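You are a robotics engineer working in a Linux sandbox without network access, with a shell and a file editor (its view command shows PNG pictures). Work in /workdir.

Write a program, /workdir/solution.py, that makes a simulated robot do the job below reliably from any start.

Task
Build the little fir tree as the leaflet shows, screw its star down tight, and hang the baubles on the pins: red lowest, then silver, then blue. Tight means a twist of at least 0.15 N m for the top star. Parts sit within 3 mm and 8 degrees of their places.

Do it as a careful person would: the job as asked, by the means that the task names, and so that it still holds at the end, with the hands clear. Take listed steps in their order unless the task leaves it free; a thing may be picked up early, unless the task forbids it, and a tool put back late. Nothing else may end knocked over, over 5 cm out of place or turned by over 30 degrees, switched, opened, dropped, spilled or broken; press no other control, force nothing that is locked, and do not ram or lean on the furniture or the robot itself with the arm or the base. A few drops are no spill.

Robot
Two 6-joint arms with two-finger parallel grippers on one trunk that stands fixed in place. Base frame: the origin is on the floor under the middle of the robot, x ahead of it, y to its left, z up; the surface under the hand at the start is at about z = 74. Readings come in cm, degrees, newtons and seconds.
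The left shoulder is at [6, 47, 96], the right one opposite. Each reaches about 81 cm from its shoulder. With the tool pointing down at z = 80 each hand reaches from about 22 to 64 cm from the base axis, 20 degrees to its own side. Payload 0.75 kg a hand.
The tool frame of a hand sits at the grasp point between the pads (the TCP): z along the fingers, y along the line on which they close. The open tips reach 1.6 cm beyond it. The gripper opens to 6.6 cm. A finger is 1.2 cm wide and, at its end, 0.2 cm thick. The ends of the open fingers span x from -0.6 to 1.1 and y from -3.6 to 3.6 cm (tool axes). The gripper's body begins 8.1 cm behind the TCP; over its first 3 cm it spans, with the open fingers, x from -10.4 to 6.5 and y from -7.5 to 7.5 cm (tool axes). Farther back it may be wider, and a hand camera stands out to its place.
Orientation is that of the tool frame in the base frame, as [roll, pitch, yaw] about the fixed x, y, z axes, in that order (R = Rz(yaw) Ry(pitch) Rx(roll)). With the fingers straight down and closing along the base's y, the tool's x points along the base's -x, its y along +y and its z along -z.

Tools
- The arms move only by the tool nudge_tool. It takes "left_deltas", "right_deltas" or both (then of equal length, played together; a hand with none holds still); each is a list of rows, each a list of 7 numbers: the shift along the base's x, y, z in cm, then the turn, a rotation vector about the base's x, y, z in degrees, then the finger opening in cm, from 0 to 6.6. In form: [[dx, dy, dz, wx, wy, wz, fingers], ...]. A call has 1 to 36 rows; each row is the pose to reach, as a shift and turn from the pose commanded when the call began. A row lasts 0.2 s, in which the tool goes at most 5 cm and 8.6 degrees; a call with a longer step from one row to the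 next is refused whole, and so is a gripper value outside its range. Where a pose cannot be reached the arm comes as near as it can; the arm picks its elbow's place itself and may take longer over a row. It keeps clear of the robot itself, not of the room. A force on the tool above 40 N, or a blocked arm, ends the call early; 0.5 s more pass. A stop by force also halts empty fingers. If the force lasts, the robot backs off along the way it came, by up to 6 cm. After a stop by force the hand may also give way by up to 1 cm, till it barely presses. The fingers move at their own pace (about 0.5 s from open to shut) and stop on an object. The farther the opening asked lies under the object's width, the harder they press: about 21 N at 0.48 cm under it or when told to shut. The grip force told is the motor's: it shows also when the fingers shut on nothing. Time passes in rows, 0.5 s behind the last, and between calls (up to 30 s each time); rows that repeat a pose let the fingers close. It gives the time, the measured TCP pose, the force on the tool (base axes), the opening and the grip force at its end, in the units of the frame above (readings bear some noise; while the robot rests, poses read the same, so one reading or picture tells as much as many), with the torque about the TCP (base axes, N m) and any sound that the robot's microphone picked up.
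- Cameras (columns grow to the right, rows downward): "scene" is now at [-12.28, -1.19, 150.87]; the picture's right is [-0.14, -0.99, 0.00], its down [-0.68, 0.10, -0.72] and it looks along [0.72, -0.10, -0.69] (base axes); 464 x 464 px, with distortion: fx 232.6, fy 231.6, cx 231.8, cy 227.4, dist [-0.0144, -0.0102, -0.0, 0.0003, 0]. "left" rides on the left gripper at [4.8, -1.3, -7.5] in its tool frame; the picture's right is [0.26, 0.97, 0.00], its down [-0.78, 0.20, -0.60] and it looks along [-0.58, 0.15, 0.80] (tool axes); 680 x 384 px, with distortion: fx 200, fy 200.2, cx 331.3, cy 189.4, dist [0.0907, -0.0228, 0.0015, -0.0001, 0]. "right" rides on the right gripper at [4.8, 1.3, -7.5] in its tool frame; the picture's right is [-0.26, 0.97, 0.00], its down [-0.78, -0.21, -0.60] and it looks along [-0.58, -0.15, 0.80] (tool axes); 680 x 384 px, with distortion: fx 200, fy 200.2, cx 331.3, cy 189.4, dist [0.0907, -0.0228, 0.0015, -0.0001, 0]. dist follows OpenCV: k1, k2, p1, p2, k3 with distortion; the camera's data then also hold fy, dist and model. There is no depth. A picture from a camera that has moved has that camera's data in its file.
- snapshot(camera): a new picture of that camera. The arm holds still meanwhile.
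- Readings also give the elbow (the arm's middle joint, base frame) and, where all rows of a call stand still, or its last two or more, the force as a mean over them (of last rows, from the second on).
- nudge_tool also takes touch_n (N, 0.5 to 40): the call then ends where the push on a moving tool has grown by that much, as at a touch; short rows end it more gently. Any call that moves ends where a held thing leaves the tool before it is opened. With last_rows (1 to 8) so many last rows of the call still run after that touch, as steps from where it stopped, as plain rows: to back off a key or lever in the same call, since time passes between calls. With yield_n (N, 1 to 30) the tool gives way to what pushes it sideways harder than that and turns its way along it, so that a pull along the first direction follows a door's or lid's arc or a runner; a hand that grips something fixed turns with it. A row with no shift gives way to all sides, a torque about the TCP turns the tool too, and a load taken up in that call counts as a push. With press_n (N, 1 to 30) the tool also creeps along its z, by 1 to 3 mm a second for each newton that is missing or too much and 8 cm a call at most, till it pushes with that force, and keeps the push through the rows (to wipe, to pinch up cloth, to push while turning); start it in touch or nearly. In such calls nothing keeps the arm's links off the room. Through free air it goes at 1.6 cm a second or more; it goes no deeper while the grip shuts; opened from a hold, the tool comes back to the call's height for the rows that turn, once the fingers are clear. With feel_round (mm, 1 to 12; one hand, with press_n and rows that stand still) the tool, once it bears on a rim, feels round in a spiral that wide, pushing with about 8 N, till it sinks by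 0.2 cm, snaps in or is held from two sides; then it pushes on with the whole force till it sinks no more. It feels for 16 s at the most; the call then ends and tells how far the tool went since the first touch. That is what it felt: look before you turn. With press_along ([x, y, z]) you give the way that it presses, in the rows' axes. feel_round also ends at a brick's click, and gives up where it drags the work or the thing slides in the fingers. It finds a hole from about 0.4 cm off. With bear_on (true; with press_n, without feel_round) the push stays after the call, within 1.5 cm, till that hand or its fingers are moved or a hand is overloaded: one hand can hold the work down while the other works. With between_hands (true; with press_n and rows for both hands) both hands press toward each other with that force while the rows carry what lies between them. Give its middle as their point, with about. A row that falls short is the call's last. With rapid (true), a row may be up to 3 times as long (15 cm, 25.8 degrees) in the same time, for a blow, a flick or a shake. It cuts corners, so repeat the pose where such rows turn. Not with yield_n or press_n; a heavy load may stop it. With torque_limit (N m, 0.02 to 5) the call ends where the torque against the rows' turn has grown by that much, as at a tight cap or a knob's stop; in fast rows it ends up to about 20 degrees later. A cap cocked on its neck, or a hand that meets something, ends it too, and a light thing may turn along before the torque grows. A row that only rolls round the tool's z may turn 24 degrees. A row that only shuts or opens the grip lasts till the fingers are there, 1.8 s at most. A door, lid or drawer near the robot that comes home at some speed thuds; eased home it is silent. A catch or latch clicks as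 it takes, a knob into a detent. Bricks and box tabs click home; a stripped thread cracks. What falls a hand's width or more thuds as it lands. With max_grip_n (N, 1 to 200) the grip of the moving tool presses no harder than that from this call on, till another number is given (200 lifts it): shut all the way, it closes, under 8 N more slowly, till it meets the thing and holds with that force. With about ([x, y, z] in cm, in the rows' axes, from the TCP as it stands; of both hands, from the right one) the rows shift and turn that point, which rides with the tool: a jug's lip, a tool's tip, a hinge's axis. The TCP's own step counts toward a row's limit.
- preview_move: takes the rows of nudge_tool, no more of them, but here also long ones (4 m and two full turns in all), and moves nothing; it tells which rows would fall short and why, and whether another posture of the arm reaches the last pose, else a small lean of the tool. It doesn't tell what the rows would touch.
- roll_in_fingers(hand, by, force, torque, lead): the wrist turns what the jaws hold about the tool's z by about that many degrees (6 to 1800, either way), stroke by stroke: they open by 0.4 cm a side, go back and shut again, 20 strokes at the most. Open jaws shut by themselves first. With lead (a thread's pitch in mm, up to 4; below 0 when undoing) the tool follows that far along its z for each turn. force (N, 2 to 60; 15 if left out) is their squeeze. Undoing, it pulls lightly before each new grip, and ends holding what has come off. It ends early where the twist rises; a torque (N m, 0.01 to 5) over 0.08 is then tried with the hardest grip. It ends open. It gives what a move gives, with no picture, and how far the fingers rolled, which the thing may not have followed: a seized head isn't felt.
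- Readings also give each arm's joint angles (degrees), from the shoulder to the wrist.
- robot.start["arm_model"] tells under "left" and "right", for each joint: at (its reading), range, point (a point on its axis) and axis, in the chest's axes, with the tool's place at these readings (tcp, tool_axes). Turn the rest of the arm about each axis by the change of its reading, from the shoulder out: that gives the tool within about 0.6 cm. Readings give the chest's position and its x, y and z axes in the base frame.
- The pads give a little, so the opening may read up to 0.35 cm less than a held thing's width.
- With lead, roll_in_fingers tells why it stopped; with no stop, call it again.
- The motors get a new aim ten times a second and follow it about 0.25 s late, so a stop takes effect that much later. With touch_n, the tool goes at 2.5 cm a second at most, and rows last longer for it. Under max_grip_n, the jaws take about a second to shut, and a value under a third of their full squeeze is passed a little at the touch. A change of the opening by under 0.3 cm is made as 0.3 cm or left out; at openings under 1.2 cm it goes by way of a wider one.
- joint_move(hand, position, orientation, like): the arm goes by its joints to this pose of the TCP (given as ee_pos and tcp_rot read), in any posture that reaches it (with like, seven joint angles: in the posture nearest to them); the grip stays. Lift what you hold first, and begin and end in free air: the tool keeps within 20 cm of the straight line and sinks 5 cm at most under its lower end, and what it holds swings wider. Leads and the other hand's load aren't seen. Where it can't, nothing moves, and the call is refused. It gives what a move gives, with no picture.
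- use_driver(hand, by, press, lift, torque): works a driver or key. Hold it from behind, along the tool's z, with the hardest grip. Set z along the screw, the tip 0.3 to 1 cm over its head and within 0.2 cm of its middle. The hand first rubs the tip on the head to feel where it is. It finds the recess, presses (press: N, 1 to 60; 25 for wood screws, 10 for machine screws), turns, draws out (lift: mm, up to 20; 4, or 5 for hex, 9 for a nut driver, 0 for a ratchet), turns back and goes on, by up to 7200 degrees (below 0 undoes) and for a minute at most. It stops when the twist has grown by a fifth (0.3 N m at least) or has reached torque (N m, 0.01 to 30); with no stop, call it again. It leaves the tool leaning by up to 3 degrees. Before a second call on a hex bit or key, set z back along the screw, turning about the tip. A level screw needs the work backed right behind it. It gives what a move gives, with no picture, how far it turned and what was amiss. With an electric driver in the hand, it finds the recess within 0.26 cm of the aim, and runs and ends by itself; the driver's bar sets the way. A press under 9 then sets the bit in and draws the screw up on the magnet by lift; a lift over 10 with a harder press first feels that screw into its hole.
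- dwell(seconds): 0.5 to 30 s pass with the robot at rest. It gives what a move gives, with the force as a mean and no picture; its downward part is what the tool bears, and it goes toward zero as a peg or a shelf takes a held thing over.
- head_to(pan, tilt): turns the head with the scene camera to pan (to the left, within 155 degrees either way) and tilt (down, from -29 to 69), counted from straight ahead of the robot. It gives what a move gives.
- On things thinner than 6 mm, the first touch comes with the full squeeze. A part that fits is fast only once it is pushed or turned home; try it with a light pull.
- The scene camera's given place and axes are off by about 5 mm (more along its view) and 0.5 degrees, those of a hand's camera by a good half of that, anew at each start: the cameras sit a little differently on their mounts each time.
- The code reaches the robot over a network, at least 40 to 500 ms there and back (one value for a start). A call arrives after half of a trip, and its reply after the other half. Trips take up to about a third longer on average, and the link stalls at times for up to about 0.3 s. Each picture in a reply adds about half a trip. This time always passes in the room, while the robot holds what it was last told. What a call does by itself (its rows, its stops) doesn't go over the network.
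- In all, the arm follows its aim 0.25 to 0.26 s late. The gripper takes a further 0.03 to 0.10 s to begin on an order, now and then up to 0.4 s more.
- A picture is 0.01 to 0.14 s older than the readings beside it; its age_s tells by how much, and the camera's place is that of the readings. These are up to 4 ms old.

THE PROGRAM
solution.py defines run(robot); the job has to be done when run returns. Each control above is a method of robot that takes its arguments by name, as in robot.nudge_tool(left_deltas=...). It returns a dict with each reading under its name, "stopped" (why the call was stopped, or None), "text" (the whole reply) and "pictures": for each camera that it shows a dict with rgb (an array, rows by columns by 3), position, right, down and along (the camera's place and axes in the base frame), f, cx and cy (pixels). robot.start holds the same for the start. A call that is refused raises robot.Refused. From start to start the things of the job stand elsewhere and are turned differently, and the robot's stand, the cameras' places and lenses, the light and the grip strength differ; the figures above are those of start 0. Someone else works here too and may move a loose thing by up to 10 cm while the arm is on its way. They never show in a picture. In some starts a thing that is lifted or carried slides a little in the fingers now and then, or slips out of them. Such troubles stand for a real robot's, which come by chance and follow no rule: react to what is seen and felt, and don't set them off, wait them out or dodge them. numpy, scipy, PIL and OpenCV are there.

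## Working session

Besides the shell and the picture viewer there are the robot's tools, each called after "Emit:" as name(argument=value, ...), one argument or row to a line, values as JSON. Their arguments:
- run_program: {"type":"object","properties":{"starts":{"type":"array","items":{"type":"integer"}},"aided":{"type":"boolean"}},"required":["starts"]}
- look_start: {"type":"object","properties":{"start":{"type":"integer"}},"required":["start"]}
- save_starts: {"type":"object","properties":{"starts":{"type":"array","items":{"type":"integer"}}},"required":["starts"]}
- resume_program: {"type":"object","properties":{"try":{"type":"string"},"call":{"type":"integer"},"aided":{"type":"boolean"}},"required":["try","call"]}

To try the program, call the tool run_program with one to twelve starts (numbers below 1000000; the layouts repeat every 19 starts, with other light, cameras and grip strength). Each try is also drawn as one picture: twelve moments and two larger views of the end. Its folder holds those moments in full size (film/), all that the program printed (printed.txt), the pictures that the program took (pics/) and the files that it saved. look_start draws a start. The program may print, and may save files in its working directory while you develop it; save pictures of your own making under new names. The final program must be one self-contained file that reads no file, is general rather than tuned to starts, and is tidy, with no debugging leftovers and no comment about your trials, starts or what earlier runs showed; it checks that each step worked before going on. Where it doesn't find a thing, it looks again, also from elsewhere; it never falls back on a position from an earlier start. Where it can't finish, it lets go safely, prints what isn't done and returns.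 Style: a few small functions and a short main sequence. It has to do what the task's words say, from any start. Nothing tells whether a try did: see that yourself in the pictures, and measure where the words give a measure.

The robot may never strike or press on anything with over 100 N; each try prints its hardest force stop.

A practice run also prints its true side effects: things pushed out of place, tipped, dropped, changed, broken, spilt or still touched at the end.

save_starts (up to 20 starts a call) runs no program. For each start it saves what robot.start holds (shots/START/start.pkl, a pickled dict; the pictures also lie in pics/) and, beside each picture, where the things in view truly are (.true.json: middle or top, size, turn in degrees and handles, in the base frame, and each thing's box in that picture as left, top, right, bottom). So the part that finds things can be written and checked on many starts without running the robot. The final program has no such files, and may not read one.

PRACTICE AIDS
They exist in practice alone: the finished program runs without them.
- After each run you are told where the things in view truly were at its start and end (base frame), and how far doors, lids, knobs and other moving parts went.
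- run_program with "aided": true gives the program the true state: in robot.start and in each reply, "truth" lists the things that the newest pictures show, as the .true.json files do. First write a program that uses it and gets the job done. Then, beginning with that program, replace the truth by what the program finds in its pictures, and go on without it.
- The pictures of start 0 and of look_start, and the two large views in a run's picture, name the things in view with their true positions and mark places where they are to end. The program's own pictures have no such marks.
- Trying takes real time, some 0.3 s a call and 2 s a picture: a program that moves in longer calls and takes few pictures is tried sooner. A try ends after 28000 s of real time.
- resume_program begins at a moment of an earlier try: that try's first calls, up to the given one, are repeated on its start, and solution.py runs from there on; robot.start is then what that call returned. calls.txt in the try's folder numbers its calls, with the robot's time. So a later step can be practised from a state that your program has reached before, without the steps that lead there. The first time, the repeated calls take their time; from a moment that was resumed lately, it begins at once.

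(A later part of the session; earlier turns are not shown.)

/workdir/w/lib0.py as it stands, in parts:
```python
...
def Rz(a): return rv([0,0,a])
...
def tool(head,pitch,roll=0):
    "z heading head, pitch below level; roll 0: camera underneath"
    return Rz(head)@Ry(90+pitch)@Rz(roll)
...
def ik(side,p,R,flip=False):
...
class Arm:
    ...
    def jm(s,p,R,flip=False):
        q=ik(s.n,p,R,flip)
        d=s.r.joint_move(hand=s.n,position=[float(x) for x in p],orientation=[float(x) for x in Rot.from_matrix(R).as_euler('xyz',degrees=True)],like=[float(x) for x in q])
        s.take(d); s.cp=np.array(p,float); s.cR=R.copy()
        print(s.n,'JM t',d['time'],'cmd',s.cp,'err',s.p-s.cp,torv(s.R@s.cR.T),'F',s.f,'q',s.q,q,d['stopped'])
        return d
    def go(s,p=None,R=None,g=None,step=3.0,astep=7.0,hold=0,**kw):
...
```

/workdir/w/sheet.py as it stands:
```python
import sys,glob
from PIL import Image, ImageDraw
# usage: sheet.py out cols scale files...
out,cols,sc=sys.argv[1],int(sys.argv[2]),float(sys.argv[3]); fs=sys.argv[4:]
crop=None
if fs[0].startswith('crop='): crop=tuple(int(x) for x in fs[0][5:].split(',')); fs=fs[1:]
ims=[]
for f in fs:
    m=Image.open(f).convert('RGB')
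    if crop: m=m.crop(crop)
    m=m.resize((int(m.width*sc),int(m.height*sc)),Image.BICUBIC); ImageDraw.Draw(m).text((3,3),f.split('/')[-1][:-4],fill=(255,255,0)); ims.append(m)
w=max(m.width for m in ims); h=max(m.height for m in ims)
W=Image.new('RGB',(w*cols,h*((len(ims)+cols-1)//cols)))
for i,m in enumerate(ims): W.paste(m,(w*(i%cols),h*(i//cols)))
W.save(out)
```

View /workdir/w/a.png

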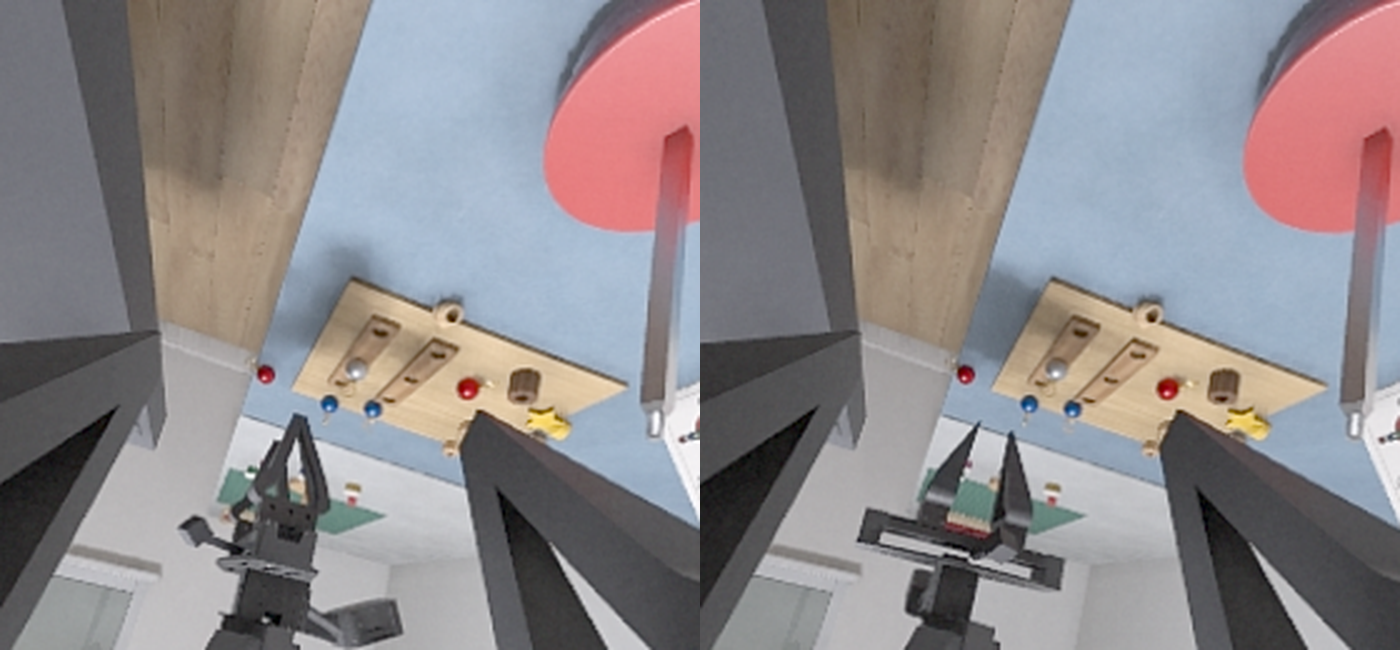

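Emit:
run_program(
  starts=[4],
)

```text
start 4: the program ran to its end; ended at 21 s after 15 calls; force stops 0; side effects: none; picture: runs/008_start4/film.png
truly, at the start (base frame, cm): tree stand middle [44.6, 9.4, 83.9], turned 158.0 degrees; trunk sleeve middle [55.6, -16.8, 76.1], turned -11.0 degrees; longest bough middle [46.4, 33.6, 76.2], turned -93.0 degrees; spacer bead middle [43.6, -11.5, 75.3], turned 118.0 degrees; long bough middle [60.9, 31.3, 75.4], turned -92.0 degrees; spacer bead middle [57.6, -30.7, 75.7], turned 48.0 degrees; medium bough middle [41.0, 41.1, 76.0], turned 85.0 degrees; short bough middle [51.9, 33.4, 76.1], turned -93.0 degrees; spacer bead middle [59.3, -38.3, 75.7], turned -88.0 degrees; shortest bough middle [35.4, 34.2, 76.1], turned -93.0 degrees; red ring bauble middle [29.6, -35.8, 74.9], turned 82.0 degrees; red ring bauble middle [52.3, -20.3, 75.7], turned 175.0 degrees; silver ring bauble middle [39.5, -24.5, 77.5], turned -76.0 degrees; blue ring bauble middle [39.8, -36.2, 77.1], turned 19.0 degrees; blue ring bauble middle [45.0, -33.3, 77.1], turned -105.0 degrees; top star middle [62.5, -22.1, 75.7], turned -93.0 degrees
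truly, at the end (base frame, cm): tree stand middle [47.0, 7.1, 83.9], turned 158.0 degrees; trunk sleeve middle [55.6, -16.8, 76.1], turned -11.0 degrees; longest bough middle [46.4, 33.6, 76.2], turned -93.0 degrees; spacer bead middle [43.6, -11.5, 75.3], turned 118.0 degrees; long bough middle [60.9, 31.3, 75.4], turned -92.0 degrees; spacer bead middle [57.6, -30.7, 75.7], turned 48.0 degrees; medium bough middle [41.0, 41.1, 76.0], turned 85.0 degrees; short bough middle [51.9, 33.4, 76.1], turned -93.0 degrees; spacer bead middle [59.3, -38.3, 75.7], turned -88.0 degrees; shortest bough middle [35.4, 34.2, 76.1], turned -93.0 degrees; red ring bauble middle [29.6, -35.8, 74.9], turned 82.0 degrees; red ring bauble middle [52.3, -20.3, 75.7], turned 175.0 degrees; silver ring bauble middle [39.5, -24.5, 77.5], turned -76.0 degrees; blue ring bauble middle [39.8, -36.2, 77.1], turned 19.0 degrees; blue ring bauble middle [45.0, -33.3, 77.1], turned -105.0 degrees; top star middle [62.5, -22.1, 75.7], turned -93.0 degrees
left t 2.1 cmd [33. 21. 95.] err [0.13 0.15 0.41] [-0.71  0.14  0.45] F [-0.7 -1.2  0.8] w 0.0 q [43.2, 2.9, 0.0, 107.3, 0.8, 64.5, -1.7] None
left t 4.4 cmd [38. 16. 78.] err [-0.65  0.69  0.03] [-0.07  0.78 -0.05] F [-4.   4.2  3.4] w 0.0 q [43.8, 30.7, 0.0, 103.2, 1.0, 41.6, -2.0] None
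left t 5.7 cmd [38.7 15.3 78. ] err [-0.5   0.57  0.11] [-0.28  0.42 -0.24] F [-4.3  4.8  2. ] w 0.0 q [43.7, 32.0, 0.0, 100.4, 1.0, 42.7, -2.2] None
left t 6.9 cmd [39.4 14.6 78. ] err [-0.48  0.6   0.23] [-0.42  0.42 -0.25] F [-4.1  3.4  2.8] w 0.0 q [43.7, 33.3, 0.0, 97.8, 1.0, 44.0, -2.2] None
left t 8.2 cmd [40.1 13.9 78. ] err [-0.43  0.49  0.15] [-0.49  0.35 -0.35] F [-2.9  3.5  2.4] w 0.0 q [43.8, 34.8, 0.0, 94.9, 1.0, 45.3, -2.2] None
left t 9.5 cmd [40.8 13.2 78. ] err [-0.42  0.45  0.15] [-0.49  0.35 -0.45] F [-3.3  3.6  2.7] w 0.0 q [43.8, 36.4, 0.0, 91.9, 1.0, 46.7, -2.2] None
left t 10.8 cmd [41.5 12.5 78. ] err [-0.62  0.52  0.17] [-0.06  0.78 -0.95] F [-10.9  10.    9.3] w 0.0 q [43.9, 37.8, 0.0, 89.0, 1.0, 48.8, -2.7] None
left t 12.1 cmd [42.2 11.8 78. ] err [-0.5   0.46  0.15] [-0.28  0.57 -0.95] F [-7.1  7.   6.5] w 0.0 q [43.9, 39.4, 0.0, 85.8, 1.0, 50.1, -2.6] None
left t 13.4 cmd [42.9 11.1 78. ] err [-0.4   0.39  0.16] [-0.28  0.57 -0.75] F [-7.9  6.1  6.6] w 0.0 q [43.9, 41.3, 0.0, 82.3, 1.0, 51.8, -2.4] None
left t 14.7 cmd [43.6 10.4 78. ] err [-0.37  0.39  0.17] [-0.21  0.64 -0.75] F [-8.1  7.6  7.3] w 0.0 q [43.9, 43.0, 0.0, 78.8, 1.0, 53.5, -2.4] None
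left t 16.5 cmd [40.6 13.4 79. ] err [-0.66  0.49 -1.12] [0.78 1.77 0.15] F [ 1.3 -0.8 -2.2] w 0.0 q [44.0, 36.9, 0.0, 91.5, 1.0, 48.5, -1.6] None
left t 18.0 cmd [35. 19. 80.] err [-0.33  0.02 -0.52] [ 0.36  1.2  -0.15] F [ 1.7 -2.3 -1. ] w 0.0 q [44.0, 24.3, 0.0, 111.5, 1.0, 40.4, -1.9] None
left t 19.9 cmd [35. 19. 82.] err [-0.04  0.41 -1.17] [12.89 14.9  -2.24] F [ 2.1 -0.3 -1.4] w 0.0 q [44.0, 15.5, 0.0, 131.9, -18.3, 2.5, 19.7] None
   ## ["left hand out of reach, approached as far as the arm can: row 5 (row 5: the arm can't take that pose from this posture; short by 0.3 cm and 6.0 degrees)"]
```

```bash
cd /workdir; cat > w/e1.py <<'E'
def run(robot):
    L=Arm(robot,'left'); R=Arm(robot,'right')
    T=tool(-44,75)
    L.go([38,16,98],T,g=5)
    L.go([44.6,9.4,97],T)
    L.go([44.6,9.4,88.0],T,touch_n=10)
    robot.snapshot(camera='left')
    L.go(g=0,hold=4)
    robot.snapshot(camera='left')
    L.go(L.cp+[0,0,3],step=0.7,hold=3)
    robot.snapshot(camera='left')
    L.go([36,0,L.cp[2]],Rz(50)@T,step=1,astep=3,hold=3)
    robot.snapshot(camera='left')
    L.go(L.cp+[0,0,-3],step=0.5,hold=3)
    L.go(g=5,hold=3)
    L.go(L.cp+[-3,5,10])
    robot.snapshot(camera='scene')
E
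cat w/lib0.py w/e1.py > solution.py
```

```text
(no output)
```

Emit:
run_program(
  starts=[4],
)

```text
start 4: the program ran to its end; ended at 27 s after 14 calls; force stops 0; side effects: none; picture: runs/009_start4/film.png
truly, at the start (base frame, cm): tree stand middle [44.6, 9.4, 83.9], turned 158.0 degrees; trunk sleeve middle [55.6, -16.8, 76.1], turned -11.0 degrees; longest bough middle [46.4, 33.6, 76.2], turned -93.0 degrees; spacer bead middle [43.6, -11.5, 75.3], turned 118.0 degrees; long bough middle [60.9, 31.3, 75.4], turned -92.0 degrees; spacer bead middle [57.6, -30.7, 75.7], turned 48.0 degrees; medium bough middle [41.0, 41.1, 76.0], turned 85.0 degrees; short bough middle [51.9, 33.4, 76.1], turned -93.0 degrees; spacer bead middle [59.3, -38.3, 75.7], turned -88.0 degrees; shortest bough middle [35.4, 34.2, 76.1], turned -93.0 degrees; red ring bauble middle [29.6, -35.8, 74.9], turned 82.0 degrees; red ring bauble middle [52.3, -20.3, 75.7], turned 175.0 degrees; silver ring bauble middle [39.5, -24.5, 77.5], turned -76.0 degrees; blue ring bauble middle [39.8, -36.2, 77.1], turned 19.0 degrees; blue ring bauble middle [45.0, -33.3, 77.1], turned -105.0 degrees; top star middle [62.5, -22.1, 75.7], turned -93.0 degrees
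truly, at the end (base frame, cm): tree stand middle [37.0, 2.0, 83.9], turned -170.0 degrees; trunk sleeve middle [55.6, -16.8, 76.1], turned -11.0 degrees; longest bough middle [46.4, 33.6, 76.2], turned -93.0 degrees; spacer bead middle [43.6, -11.5, 75.3], turned 118.0 degrees; long bough middle [60.9, 31.3, 75.4], turned -92.0 degrees; spacer bead middle [57.6, -30.7, 75.7], turned 48.0 degrees; medium bough middle [41.0, 41.1, 76.0], turned 85.0 degrees; spacer bead middle [66.1, -28.5, 75.2], turned -89.0 degrees; short bough middle [51.9, 33.4, 76.1], turned -93.0 degrees; spacer bead middle [59.3, -38.3, 75.7], turned -88.0 degrees; shortest bough middle [35.4, 34.2, 76.1], turned -93.0 degrees; red ring bauble middle [29.6, -35.8, 74.9], turned 82.0 degrees; red ring bauble middle [52.3, -20.3, 75.7], turned 175.0 degrees; silver ring bauble middle [39.5, -24.5, 77.5], turned -76.0 degrees; silver ring bauble middle [63.3, -34.3, 77.1], turned 7.0 degrees; blue ring bauble middle [39.8, -36.2, 77.1], turned 19.0 degrees
left t 2.1 cmd [38. 16. 98.] err [0.13 0.19 0.31] [-0.56  0.12  0.37] F [-0.7 -1.3  0.8] w 5.01 q [43.6, 8.2, 0.0, 95.9, 0.6, 60.7, -0.2] None
left t 3.8 cmd [44.6  9.4 97. ] err [-0.28  0.4  -0.31] [-0.28  0.69  0.12] F [-2.9  3.2 -0.1] w 5.01 q [43.9, 26.3, 0.0, 71.8, 0.6, 67.2, -0.1] None
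left t 8.4 cmd [44.6  9.4 88. ] err [-0.24  0.33  0.42] [-0.63  0.18  0.24] F [-0.2  0.1  1.1] w 5.01 q [44.0, 30.5, 0.0, 81.2, 0.6, 53.0, 0.0] None
left t 11.2 cmd [44.6  9.4 88. ] err [-0.62 -0.04  0.3 ] [-0.55  0.26 -0.66] F [-2.4  1.3  5.8] w 0.95 q [44.5, 30.6, 0.0, 81.3, 0.8, 53.0, -0.5] None
left t 14.3 cmd [44.6  9.4 91. ] err [-0.69  0.74 -2.14] [ 1.25  2.13 -0.24] F [-1.4  1.5 -8. ] w 0.88 q [44.0, 30.6, 0.0, 79.8, 0.7, 57.1, -0.5] None
left t 19.7 cmd [36.  0. 91.] err [-0.5   0.38 -1.12] [ 1.27  0.93 -0.15] F [-3.   4.7 -7.5] w 0.87 q [62.6, 40.9, 0.0, 59.8, -14.1, 75.7, 71.2] None
left t 22.9 cmd [36.  0. 88.] err [-0.01  0.23  0.58] [ 0.24 -0.48  0.05] F [-1.8  2.6 11.6] w 0.87 q [62.5, 41.2, 0.0, 61.9, -15.2, 71.9, 72.6] None
left t 24.9 cmd [36.  0. 88.] err [-0.06  0.22  0.02] [ 0.05 -0.5   0.  ] F [ 1.2 -0.5  1. ] w 5.04 q [62.5, 41.3, 0.0, 62.9, -15.2, 70.7, 72.8] None
left t 26.6 cmd [33.  5. 98.] err [ 0.24 -0.18 -1.07] [ 0.98 -0.1   0.26] F [ 1.9 -3.5  0.2] w 5.04 q [62.9, 26.3, 0.0, 71.4, -14.8, 78.0, 71.4] None
```

```bash
cd /workdir; python3 w/sheet.py w/a.png 2 1 $(ls runs/009_start4/pics/*left.png | grep -v 000_)
```

```text
(no output)
```

View /workdir/w/a.png

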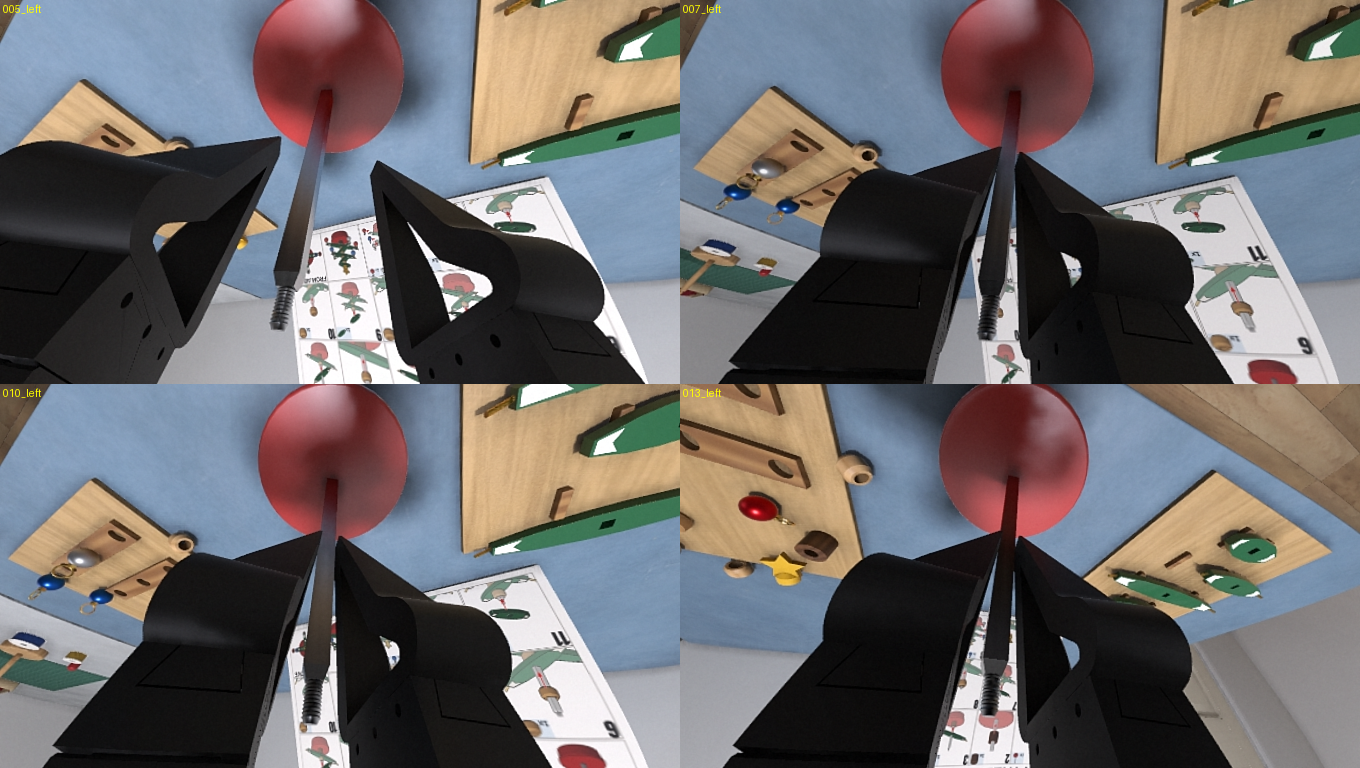

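```bash
cd /workdir
cat > w/e1.py <<'E'
def run(robot):
    L=Arm(robot,'left'); R=Arm(robot,'right')
    rng=np.random.default_rng(1); log=[]
    def snap(A,tag):
        d=robot.snapshot(camera=A.n); log.append(dict(arm=A.n,tag=tag,p=A.p,R=A.R,q=A.q,cp=A.cp,cR=A.cR,f=A.f,pic=d['pictures'][A.n]))
    L.jm([30,45,100],tool(0,90)); R.jm([30,-45,100],tool(0,90))
    d=robot.snapshot(camera='scene'); log.append(dict(arm='scene',tag='',pic=d['pictures']['scene']))
    for A,s in ((R,-1),(L,1)):
        n=0
        while n<26:
            p=np.array([rng.uniform(30,55),s*rng.uniform(5,42),rng.uniform(86,98)])
            if abs(p[1])<24: p[2]=rng.uniform(97,101)
            h=np.degrees(np.arctan2(p[1]-s*47,p[0]-6))
            T=tool(h+rng.uniform(-75,75),rng.uniform(68,100),rng.uniform(-10,10))
            q=ik(A.n,p,T)
            if q is None or q[5]<20 or q[5]>110 or abs(q[4])>100 or abs(q[6])>160 or q[3]<30: continue
            try: A.jm(p,T)
            except robot.Refused: continue
            snap(A,'r'); n+=1
        p=np.array([42,s*32,88]); T=tool(-s*20,85); A.jm(p,T)
        for dp,dR in (([0,2,0],0),([0,-2,0],0),([0,0,2],0),([0,0,-2],0),([2,0,0],0),([-2,0,0],0),([0,0,0],8),([0,0,0],-8)):
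            A.go(p+dp,Rz(dR)@T); A.go(p,T,step=0.7,astep=2); snap(A,'b')
        A.jm([30,s*45,100],tool(0,90))
    pickle.dump(log,open('cal.pkl','wb'))
E
cat w/lib0.py w/e1.py > solution.py
```

```text
(no output)
```

Emit:
run_program(
  starts=[1,3,8],
)

```text
start 1: the program ran to its end; ended at 158 s after 159 calls; force stops 0; side effects: none; picture: runs/010_start1/film.png
truly, at the start (base frame, cm): tree stand middle [43.0, 5.2, 83.9], turned -147.0 degrees; trunk sleeve middle [60.7, -26.6, 75.7], turned -78.0 degrees; longest bough middle [43.1, 34.6, 76.2], turned -92.0 degrees; spacer bead middle [52.1, -30.5, 75.7], turned -116.0 degrees; long bough middle [54.1, 34.2, 76.2], turned -92.0 degrees; spacer bead middle [31.4, -22.2, 75.7], turned -89.0 degrees; medium bough middle [37.6, 34.8, 76.2], turned -92.0 degrees; spacer bead middle [50.1, -38.6, 75.7], turned -147.0 degrees; short bough middle [48.6, 34.4, 76.1], turned -92.0 degrees; spacer bead middle [43.2, -39.3, 75.7], turned 41.0 degrees; shortest bough middle [32.1, 35.0, 76.1], turned -92.0 degrees; red ring bauble middle [52.5, -12.9, 75.0], turned 136.0 degrees; red ring bauble middle [30.1, -31.1, 77.1], turned -16.0 degrees; silver ring bauble middle [36.7, -18.1, 77.1], turned 93.0 degrees; silver ring bauble middle [36.0, -42.7, 77.1], turned 73.0 degrees; blue ring bauble middle [36.3, -36.9, 76.5], turned 152.0 degrees
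truly, at the end (base frame, cm): tree stand middle [43.0, 5.2, 83.9], turned -147.0 degrees; trunk sleeve middle [60.7, -26.6, 75.7], turned -78.0 degrees; longest bough middle [43.1, 34.6, 76.2], turned -92.0 degrees; spacer bead middle [52.1, -30.5, 75.7], turned -116.0 degrees; long bough middle [54.1, 34.2, 76.2], turned -92.0 degrees; spacer bead middle [31.4, -22.2, 75.7], turned -89.0 degrees; medium bough middle [37.6, 34.8, 76.2], turned -92.0 degrees; spacer bead middle [50.1, -38.6, 75.7], turned -147.0 degrees; short bough middle [48.6, 34.4, 76.1], turned -92.0 degrees; spacer bead middle [43.2, -39.3, 75.7], turned 41.0 degrees; shortest bough middle [32.1, 35.0, 76.1], turned -92.0 degrees; red ring bauble middle [52.5, -12.9, 75.0], turned 136.0 degrees; red ring bauble middle [30.1, -31.1, 77.1], turned -16.0 degrees; silver ring bauble middle [36.7, -18.1, 77.1], turned 93.0 degrees; silver ring bauble middle [36.0, -42.7, 77.1], turned 73.0 degrees; blue ring bauble middle [36.3, -36.9, 76.5], turned 152.0 degrees
.1] w 6.59 q [20.0, 12.2, 0.0, 112.5, -0.2, 52.2, -0.1] None
left t 138.4 cmd [42. 32. 88.] err [-0.44  0.19 -0.5 ] [ 0.31  0.85 -0.1 ] F [-2.6  1.1 -0.4] w 6.59 q [22.7, 12.2, 0.0, 111.5, -0.2, 52.2, 2.7] None
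left t 139.6 cmd [42. 30. 88.] err [-0.6   0.15 -0.52] [ 0.31  0.84 -0.3 ] F [-2.6  0.7  0.2] w 6.59 q [25.6, 13.3, 0.0, 109.9, -0.4, 52.7, 5.6] None
left t 140.9 cmd [42. 32. 88.] err [-0.31 -0.1  -0.97] [ 0.74  1.43 -0.19] F [ 2.3 -1.5 -0.9] w 6.59 q [23.1, 13.4, 0.0, 110.7, -0.5, 52.6, 3.2] None
left t 142.0 cmd [42. 32. 90.] err [-0.65  0.1  -1.45] [ 1.04  1.96 -0.18] F [-0.4  0.  -1.5] w 6.59 q [23.1, 11.5, 0.0, 110.1, -0.5, 55.7, 3.1] None
left t 143.3 cmd [42. 32. 88.] err [-0.09 -0.03 -0.14] [ 0.36  0.4  -0.18] F [ 0.4 -0.2  0.5] w 6.59 q [22.9, 12.2, 0.0, 110.7, -0.5, 52.6, 2.9] None
left t 144.4 cmd [42. 32. 86.] err [-0.09 -0.01 -0.21] [ 0.27  0.44 -0.19] F [ 0.1 -0.2  0.5] w 6.59 q [22.9, 14.5, 0.0, 112.1, -0.5, 49.0, 2.9] None
left t 145.7 cmd [42. 32. 88.] err [-0.57  0.18 -1.4 ] [ 0.94  2.   -0.19] F [ 0.5 -0.3 -1. ] w 6.59 q [22.9, 13.6, 0.0, 111.4, -0.5, 52.2, 2.9] None
left t 146.8 cmd [44. 32. 88.] err [-0.51  0.12 -0.49] [ 0.53  0.87 -0.18] F [-1.8  1.3  0.3] w 6.59 q [21.8, 15.1, 0.0, 107.2, -0.4, 53.8, 1.7] None
left t 148.1 cmd [42. 32. 88.] err [-0.23  0.25 -1.09] [ 0.81  1.62 -0.19] F [ 1.8 -1.4 -0.2] w 6.59 q [22.6, 13.5, 0.0, 110.8, -0.4, 52.6, 2.5] None
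left t 149.3 cmd [40. 32. 88.] err [-0.26  0.12 -0.93] [ 0.68  1.56 -0.19] F [ 3.3 -2.1 -0.9] w 6.59 q [23.9, 10.5, 0.0, 115.0, -0.4, 51.3, 3.9] None
left t 150.6 cmd [42. 32. 88.] err [-0.55  0.12 -0.48] [ 0.4   0.81 -0.09] F [-2.6  1.  -0.5] w 6.59 q [22.9, 12.0, 0.0, 111.7, -0.4, 52.2, 3.0] None
left t 151.9 cmd [42. 32. 88.] err [-0.45  0.29 -0.44] [0.34 0.64 0.22] F [-2.2  1.2  0.2] w 6.59 q [23.0, 12.0, 0.0, 111.6, -1.2, 52.2, 11.9] None
left t 153.3 cmd [42. 32. 88.] err [-0.45  0.15 -0.42] [0.37 0.72 0.11] F [-1.1  0.5  0.7] w 6.59 q [22.8, 12.1, 0.0, 111.5, -0.4, 52.3, 3.1] None
left t 154.7 cmd [42. 32. 88.] err [-0.34  0.09 -0.42] [0.33 0.62 0.2 ] F [-0.8  0.8  0.6] w 6.59 q [22.5, 12.2, 0.0, 111.3, 0.5, 52.3, -5.7] None
left t 156.2 cmd [42. 32. 88.] err [-0.35  0.17 -0.46] [ 0.22  0.88 -0.21] F [-0.8  0.2  1.5] w 6.59 q [22.6, 12.3, 0.0, 111.3, -0.1, 52.4, 2.4] None
left JM t 158.0 cmd [ 30.  45. 100.] err [ 0.21 -0.04 -0.35] [ 0.2  0.7 -0.4] F [ 2.  -0.6 -1. ] q [5.0, -20.1, 0.0, 122.8, -0.1, 78.0, 4.5] [  4.76 -21.24   0.   123.1   -0.    78.15   4.76] None

start 3: the program ran to its end; ended at 174 s after 159 calls; force stops 0; side effects: none; picture: runs/010_start3/film.png
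truly, at the start (base frame, cm): tree stand middle [43.0, 9.9, 83.9], turned 0.0 degrees; trunk sleeve middle [40.1, -5.1, 75.5], turned -5.0 degrees; longest bough middle [42.7, 35.2, 76.2], turned -99.0 degrees; spacer bead middle [47.4, -28.6, 75.7], turned -70.0 degrees; long bough middle [53.5, 33.4, 76.2], turned -99.0 degrees; spacer bead middle [44.9, -13.6, 75.7], turned 85.0 degrees; medium bough middle [38.8, 43.2, 76.0], turned 86.0 degrees; spacer bead middle [29.8, -27.3, 75.7], turned 150.0 degrees; short bough middle [48.1, 34.3, 76.1], turned -99.0 degrees; spacer bead middle [31.6, -34.9, 75.3], turned 7.0 degrees; shortest bough middle [31.8, 36.9, 76.1], turned -99.0 degrees; red ring bauble middle [29.8, -18.4, 77.1], turned 149.0 degrees; red ring bauble middle [51.6, -33.8, 77.1], turned 177.0 degrees; silver ring bauble middle [37.9, -34.0, 77.1], turned -49.0 degrees; silver ring bauble middle [46.3, -33.1, 77.1], turned -8.0 degrees; blue ring bauble middle [59.5, -21.2, 77.1], turned -180.0 degrees
truly, at the end (base frame, cm): tree stand middle [43.0, 9.9, 83.9], turned 0.0 degrees; trunk sleeve middle [40.1, -5.1, 75.5], turned -5.0 degrees; longest bough middle [42.7, 35.2, 76.2], turned -99.0 degrees; spacer bead middle [47.4, -28.6, 75.7], turned -70.0 degrees; long bough middle [53.5, 33.4, 76.2], turned -99.0 degrees; spacer bead middle [44.9, -13.6, 75.7], turned 85.0 degrees; medium bough middle [38.8, 43.2, 76.0], turned 86.0 degrees; spacer bead middle [29.8, -27.3, 75.7], turned 150.0 degrees; short bough middle [48.1, 34.3, 76.1], turned -99.0 degrees; spacer bead middle [31.6, -34.9, 75.3], turned 7.0 degrees; shortest bough middle [31.8, 36.9, 76.1], turned -99.0 degrees; red ring bauble middle [29.8, -18.4, 77.1], turned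 149.0 degrees; red ring bauble middle [51.6, -33.8, 77.1], turned 177.0 degrees; silver ring bauble middle [37.9, -34.0, 77.1], turned -49.0 degrees; silver ring bauble middle [46.3, -33.1, 77.1], turned -8.0 degrees; blue ring bauble middle [59.5, -21.2, 77.1], turned -180.0 degrees
  1.78 -0.1 ] F [ 2.3 -1.6 -0.4] w 6.6 q [19.9, 12.3, 0.0, 112.5, 0.0, 52.2, -0.2] None
left t 152.2 cmd [42. 32. 88.] err [-0.52  0.23 -0.6 ] [ 0.38  1.03 -0.  ] F [-1.5  0.2  0.1] w 6.6 q [22.7, 12.2, 0.0, 111.7, -0.3, 52.3, 2.9] None
left t 153.7 cmd [42. 30. 88.] err [-0.44  0.27 -0.44] [ 0.24  0.66 -0.1 ] F [-2.   1.8  0. ] w 6.6 q [25.4, 13.2, 0.0, 109.8, -0.5, 52.7, 5.6] None
left t 155.1 cmd [42. 32. 88.] err [-0.42  0.01 -1.  ] [ 0.74  1.43 -0.09] F [ 2.7 -1.1 -0.1] w 6.6 q [23.0, 13.3, 0.0, 111.0, -0.5, 52.4, 3.2] None
left t 156.4 cmd [42. 32. 90.] err [-0.65  0.13 -1.45] [ 0.97  1.78 -0.08] F [ 0.1  0.1 -2.4] w 6.6 q [23.0, 11.4, 0.0, 110.3, -0.5, 55.4, 3.2] None
left t 157.8 cmd [42. 32. 88.] err [-0.18 -0.07 -0.14] [ 0.32  0.31 -0.08] F [ 1.1 -0.3  0.5] w 6.6 q [23.0, 12.1, 0.0, 110.8, -0.5, 52.5, 3.1] None
left t 159.1 cmd [42. 32. 86.] err [-0.2  -0.06 -0.12] [ 0.23  0.34 -0.09] F [ 1.  -0.1  0.8] w 6.6 q [23.0, 14.2, 0.0, 112.3, -0.5, 49.0, 3.1] None
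left t 160.4 cmd [42. 32. 88.] err [-0.76  0.21 -1.44] [ 0.87  1.81 -0.09] F [ 0. -1. -2.] w 6.6 q [23.0, 13.3, 0.0, 112.0, -0.5, 51.8, 3.1] None
left t 161.8 cmd [44. 32. 88.] err [-0.62  0.17 -0.59] [ 0.43  0.59 -0.08] F [-1.3  0.9 -0.4] w 6.6 q [21.8, 14.8, 0.0, 107.7, -0.4, 53.3, 1.9] None
left t 163.2 cmd [42. 32. 88.] err [-0.2   0.24 -1.12] [0.77 1.53 0.01] F [ 2.3  0.6 -0.8] w 6.6 q [22.6, 13.6, 0.0, 110.8, -0.4, 52.4, 2.7] None
left t 164.5 cmd [40. 32. 88.] err [-0.19  0.18 -0.85] [0.64 1.47 0.01] F [ 2.8 -1.6 -1.3] w 6.6 q [23.9, 10.4, 0.0, 115.0, -0.4, 51.3, 4.1] None
left t 165.8 cmd [42. 32. 88.] err [-0.49  0.06 -0.51] [0.33 0.62 0.01] F [-1.5  0.8 -0.1] w 6.6 q [23.0, 12.1, 0.0, 111.6, -0.4, 52.0, 3.2] None
left t 167.6 cmd [42. 32. 88.] err [-0.33  0.24 -0.53] [ 0.46  0.72 -0.08] F [-1.6  0.8  0.4] w 6.6 q [23.0, 12.3, 0.0, 111.4, -1.4, 52.3, 11.7] None
left t 169.2 cmd [42. 32. 88.] err [-0.38  0.   -0.54] [ 0.37  0.72 -0.09] F [0.6 0.1 0.4] w 6.6 q [23.0, 12.4, 0.0, 111.3, -0.4, 52.2, 3.1] None
left t 170.7 cmd [42. 32. 88.] err [-0.4   0.12 -0.54] [0.47 0.88 0.2 ] F [0.6 0.  0.2] w 6.6 q [22.5, 12.4, 0.0, 111.3, 0.4, 52.4, -5.6] None
left t 172.2 cmd [42. 32. 88.] err [-0.35  0.22 -0.53] [ 0.25  0.97 -0.21] F [-0.6  0.7 -1. ] w 6.6 q [22.5, 12.4, 0.0, 111.3, -0.1, 52.4, 2.3] None
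left JM t 174.3 cmd [ 30.  45. 100.] err [ 0.12 -0.04 -0.39] [ 0.1  0.5 -0.3] F [ 2.1 -0.2 -0.8] q [4.9, -20.4, 0.0, 123.1, -0.1, 77.8, 4.6] [  4.76 -21.24   0.   123.1   -0.    78.15   4.76] None

start 8: the program ran to its end; ended at 144 s after 159 calls; force stops 0; side effects: none; picture: runs/010_start8/film.png
truly, at the start (base frame, cm): tree stand middle [46.7, -3.4, 83.9], turned -160.0 degrees; trunk sleeve middle [40.5, -43.4, 76.1], turned 99.0 degrees; longest bough middle [44.4, 31.9, 76.2], turned -84.0 degrees; spacer bead middle [52.9, -30.2, 75.7], turned 35.0 degrees; long bough middle [58.4, 38.5, 75.4], turned 113.0 degrees; spacer bead middle [57.3, -30.8, 75.7], turned -2.0 degrees; medium bough middle [38.9, 31.3, 76.2], turned -84.0 degrees; spacer bead middle [59.2, -21.4, 75.7], turned 77.0 degrees; short bough middle [49.9, 32.4, 76.1], turned -84.0 degrees; spacer bead middle [54.7, -15.4, 74.9], turned -79.0 degrees; shortest bough middle [33.5, 30.7, 76.1], turned -84.0 degrees; red ring bauble middle [47.8, -28.0, 75.7], turned -153.0 degrees; red ring bauble middle [35.0, -13.7, 75.1], turned 0.0 degrees; silver ring bauble middle [55.4, -40.5, 77.1], turned 147.0 degrees; silver ring bauble middle [44.3, -14.8, 75.0], turned -125.0 degrees; blue ring bauble middle [32.5, -44.2, 77.1], turned -15.0 degrees
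truly, at the end (base frame, cm): tree stand middle [46.7, -3.4, 83.9], turned -160.0 degrees; trunk sleeve middle [40.5, -43.4, 76.1], turned 99.0 degrees; longest bough middle [44.4, 31.9, 76.2], turned -84.0 degrees; spacer bead middle [52.9, -30.2, 75.7], turned 35.0 degrees; long bough middle [58.4, 38.5, 75.4], turned 113.0 degrees; spacer bead middle [57.3, -30.8, 75.7], turned -2.0 degrees; medium bough middle [38.9, 31.3, 76.2], turned -84.0 degrees; spacer bead middle [59.2, -21.4, 75.7], turned 77.0 degrees; short bough middle [49.9, 32.4, 76.1], turned -84.0 degrees; spacer bead middle [54.7, -15.4, 74.9], turned -79.0 degrees; shortest bough middle [33.5, 30.7, 76.1], turned -84.0 degrees; red ring bauble middle [47.8, -28.0, 75.7], turned -153.0 degrees; red ring bauble middle [35.0, -13.7, 75.1], turned 0.0 degrees; silver ring bauble middle [55.4, -40.5, 77.1], turned 147.0 degrees; silver ring bauble middle [44.3, -14.8, 75.0], turned -125.0 degrees; blue ring bauble middle [32.5, -44.2, 77.1], turned -15.0 degrees
 F [ 3.8 -0.9 -0.7] w 6.6 q [19.9, 12.5, 0.0, 112.6, -0.2, 51.5, -0.1] None
left t 126.5 cmd [42. 32. 88.] err [-0.42  0.32 -0.76] [ 0.31  0.85 -0.  ] F [-2.5  0.2 -0.9] w 6.6 q [22.5, 12.4, 0.0, 111.9, -0.2, 51.7, 2.6] None
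left t 127.5 cmd [42. 30. 88.] err [-0.46  0.29 -0.64] [ 0.24  0.66 -0.1 ] F [-2.7  1.8 -0.2] w 6.6 q [25.4, 13.4, 0.0, 110.0, -0.5, 52.4, 5.5] None
left t 128.7 cmd [42. 32. 88.] err [-0.32  0.01 -1.01] [ 0.74  1.43 -0.09] F [ 3.  -1.6  0.3] w 6.6 q [23.0, 13.4, 0.0, 110.9, -0.5, 52.4, 3.1] None
left t 129.7 cmd [42. 32. 90.] err [-0.45  0.13 -1.41] [ 0.97  1.78 -0.18] F [ 0.2 -0.7 -1.4] w 6.6 q [22.9, 11.7, 0.0, 109.8, -0.5, 55.6, 2.9] None
left t 130.9 cmd [42. 32. 88.] err [ 0.03 -0.11 -0.11] [ 0.2   0.25 -0.19] F [ 0.9 -0.3  1.4] w 6.6 q [22.9, 12.3, 0.0, 110.4, -0.4, 52.6, 2.9] None
left t 131.9 cmd [42. 32. 86.] err [-0.05 -0.07 -0.01] [ 0.2   0.25 -0.29] F [0.5 0.6 0.6] w 6.6 q [22.9, 14.2, 0.0, 112.0, -0.4, 49.2, 2.9] None
left t 133.1 cmd [42. 32. 88.] err [-0.7   0.22 -1.34] [ 0.87  1.81 -0.19] F [ 0.3 -0.1 -1.5] w 6.6 q [22.9, 13.2, 0.0, 111.8, -0.4, 52.0, 2.9] None
left t 134.1 cmd [44. 32. 88.] err [-0.62  0.12 -0.45] [ 0.46  0.68 -0.08] F [-1.4  0.   0.5] w 6.6 q [21.9, 14.8, 0.0, 107.5, -0.4, 53.5, 2.0] None
left t 135.3 cmd [42. 32. 88.] err [-0.13  0.14 -1.  ] [ 0.74  1.43 -0.09] F [ 2.8 -1.6  0.3] w 6.6 q [22.7, 13.6, 0.0, 110.6, -0.4, 52.5, 2.7] None
left t 136.2 cmd [40. 32. 88.] err [-0.13  0.05 -0.9 ] [ 0.61  1.37 -0.09] F [ 2.4 -1.3 -0.6] w 6.6 q [24.0, 10.6, 0.0, 114.8, -0.4, 51.2, 4.1] None
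left t 137.4 cmd [42. 32. 88.] err [-0.44 -0.01 -0.54] [ 0.33  0.62 -0.09] F [-2.6  1.8  0. ] w 6.6 q [23.1, 12.2, 0.0, 111.5, -0.4, 52.1, 3.1] None
left t 138.6 cmd [42. 32. 88.] err [-0.32  0.22 -0.48] [ 0.27  0.76 -0.19] F [-2.4  0.8  0.6] w 6.6 q [23.0, 12.3, 0.0, 111.3, -1.1, 52.4, 11.3] None
left t 140.0 cmd [42. 32. 88.] err [-0.37  0.05 -0.6 ] [0.53 0.87 0.02] F [-0.5  0.1  0.8] w 6.6 q [23.0, 12.5, 0.0, 111.2, -0.5, 52.3, 3.3] None
left t 141.2 cmd [42. 32. 88.] err [-0.38  0.   -0.59] [0.56 0.84 0.01] F [-0.8  1.5 -0.5] w 6.6 q [22.7, 12.6, 0.0, 111.2, 0.3, 52.3, -5.5] None
left t 142.6 cmd [42. 32. 88.] err [-0.3   0.13 -0.61] [ 0.35  0.94 -0.4 ] F [-0.4 -0.1 -0.3] w 6.6 q [22.7, 12.5, 0.0, 111.2, -0.2, 52.3, 2.4] None
left JM t 144.2 cmd [ 30.  45. 100.] err [ 0.16 -0.06 -0.29] [ 0.2  0.4 -0.3] F [ 2.6 -0.8  0.7] q [5.0, -20.4, 0.0, 122.9, -0.1, 77.9, 4.6] [  4.76 -21.24   0.   123.1   -0.    78.15   4.76] None
```

```bash
cd /workdir; ls runs runs/*start8
```

```text
runs:
002_start1
003_start4
004_start4
005_start4
006_start4
007_start4
008_start4
009_start4
010_start1
010_start3
010_start8

runs/010_start8:
cal.pkl
calls.txt
film
film.png
pics
printed.txt
solution.py
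```

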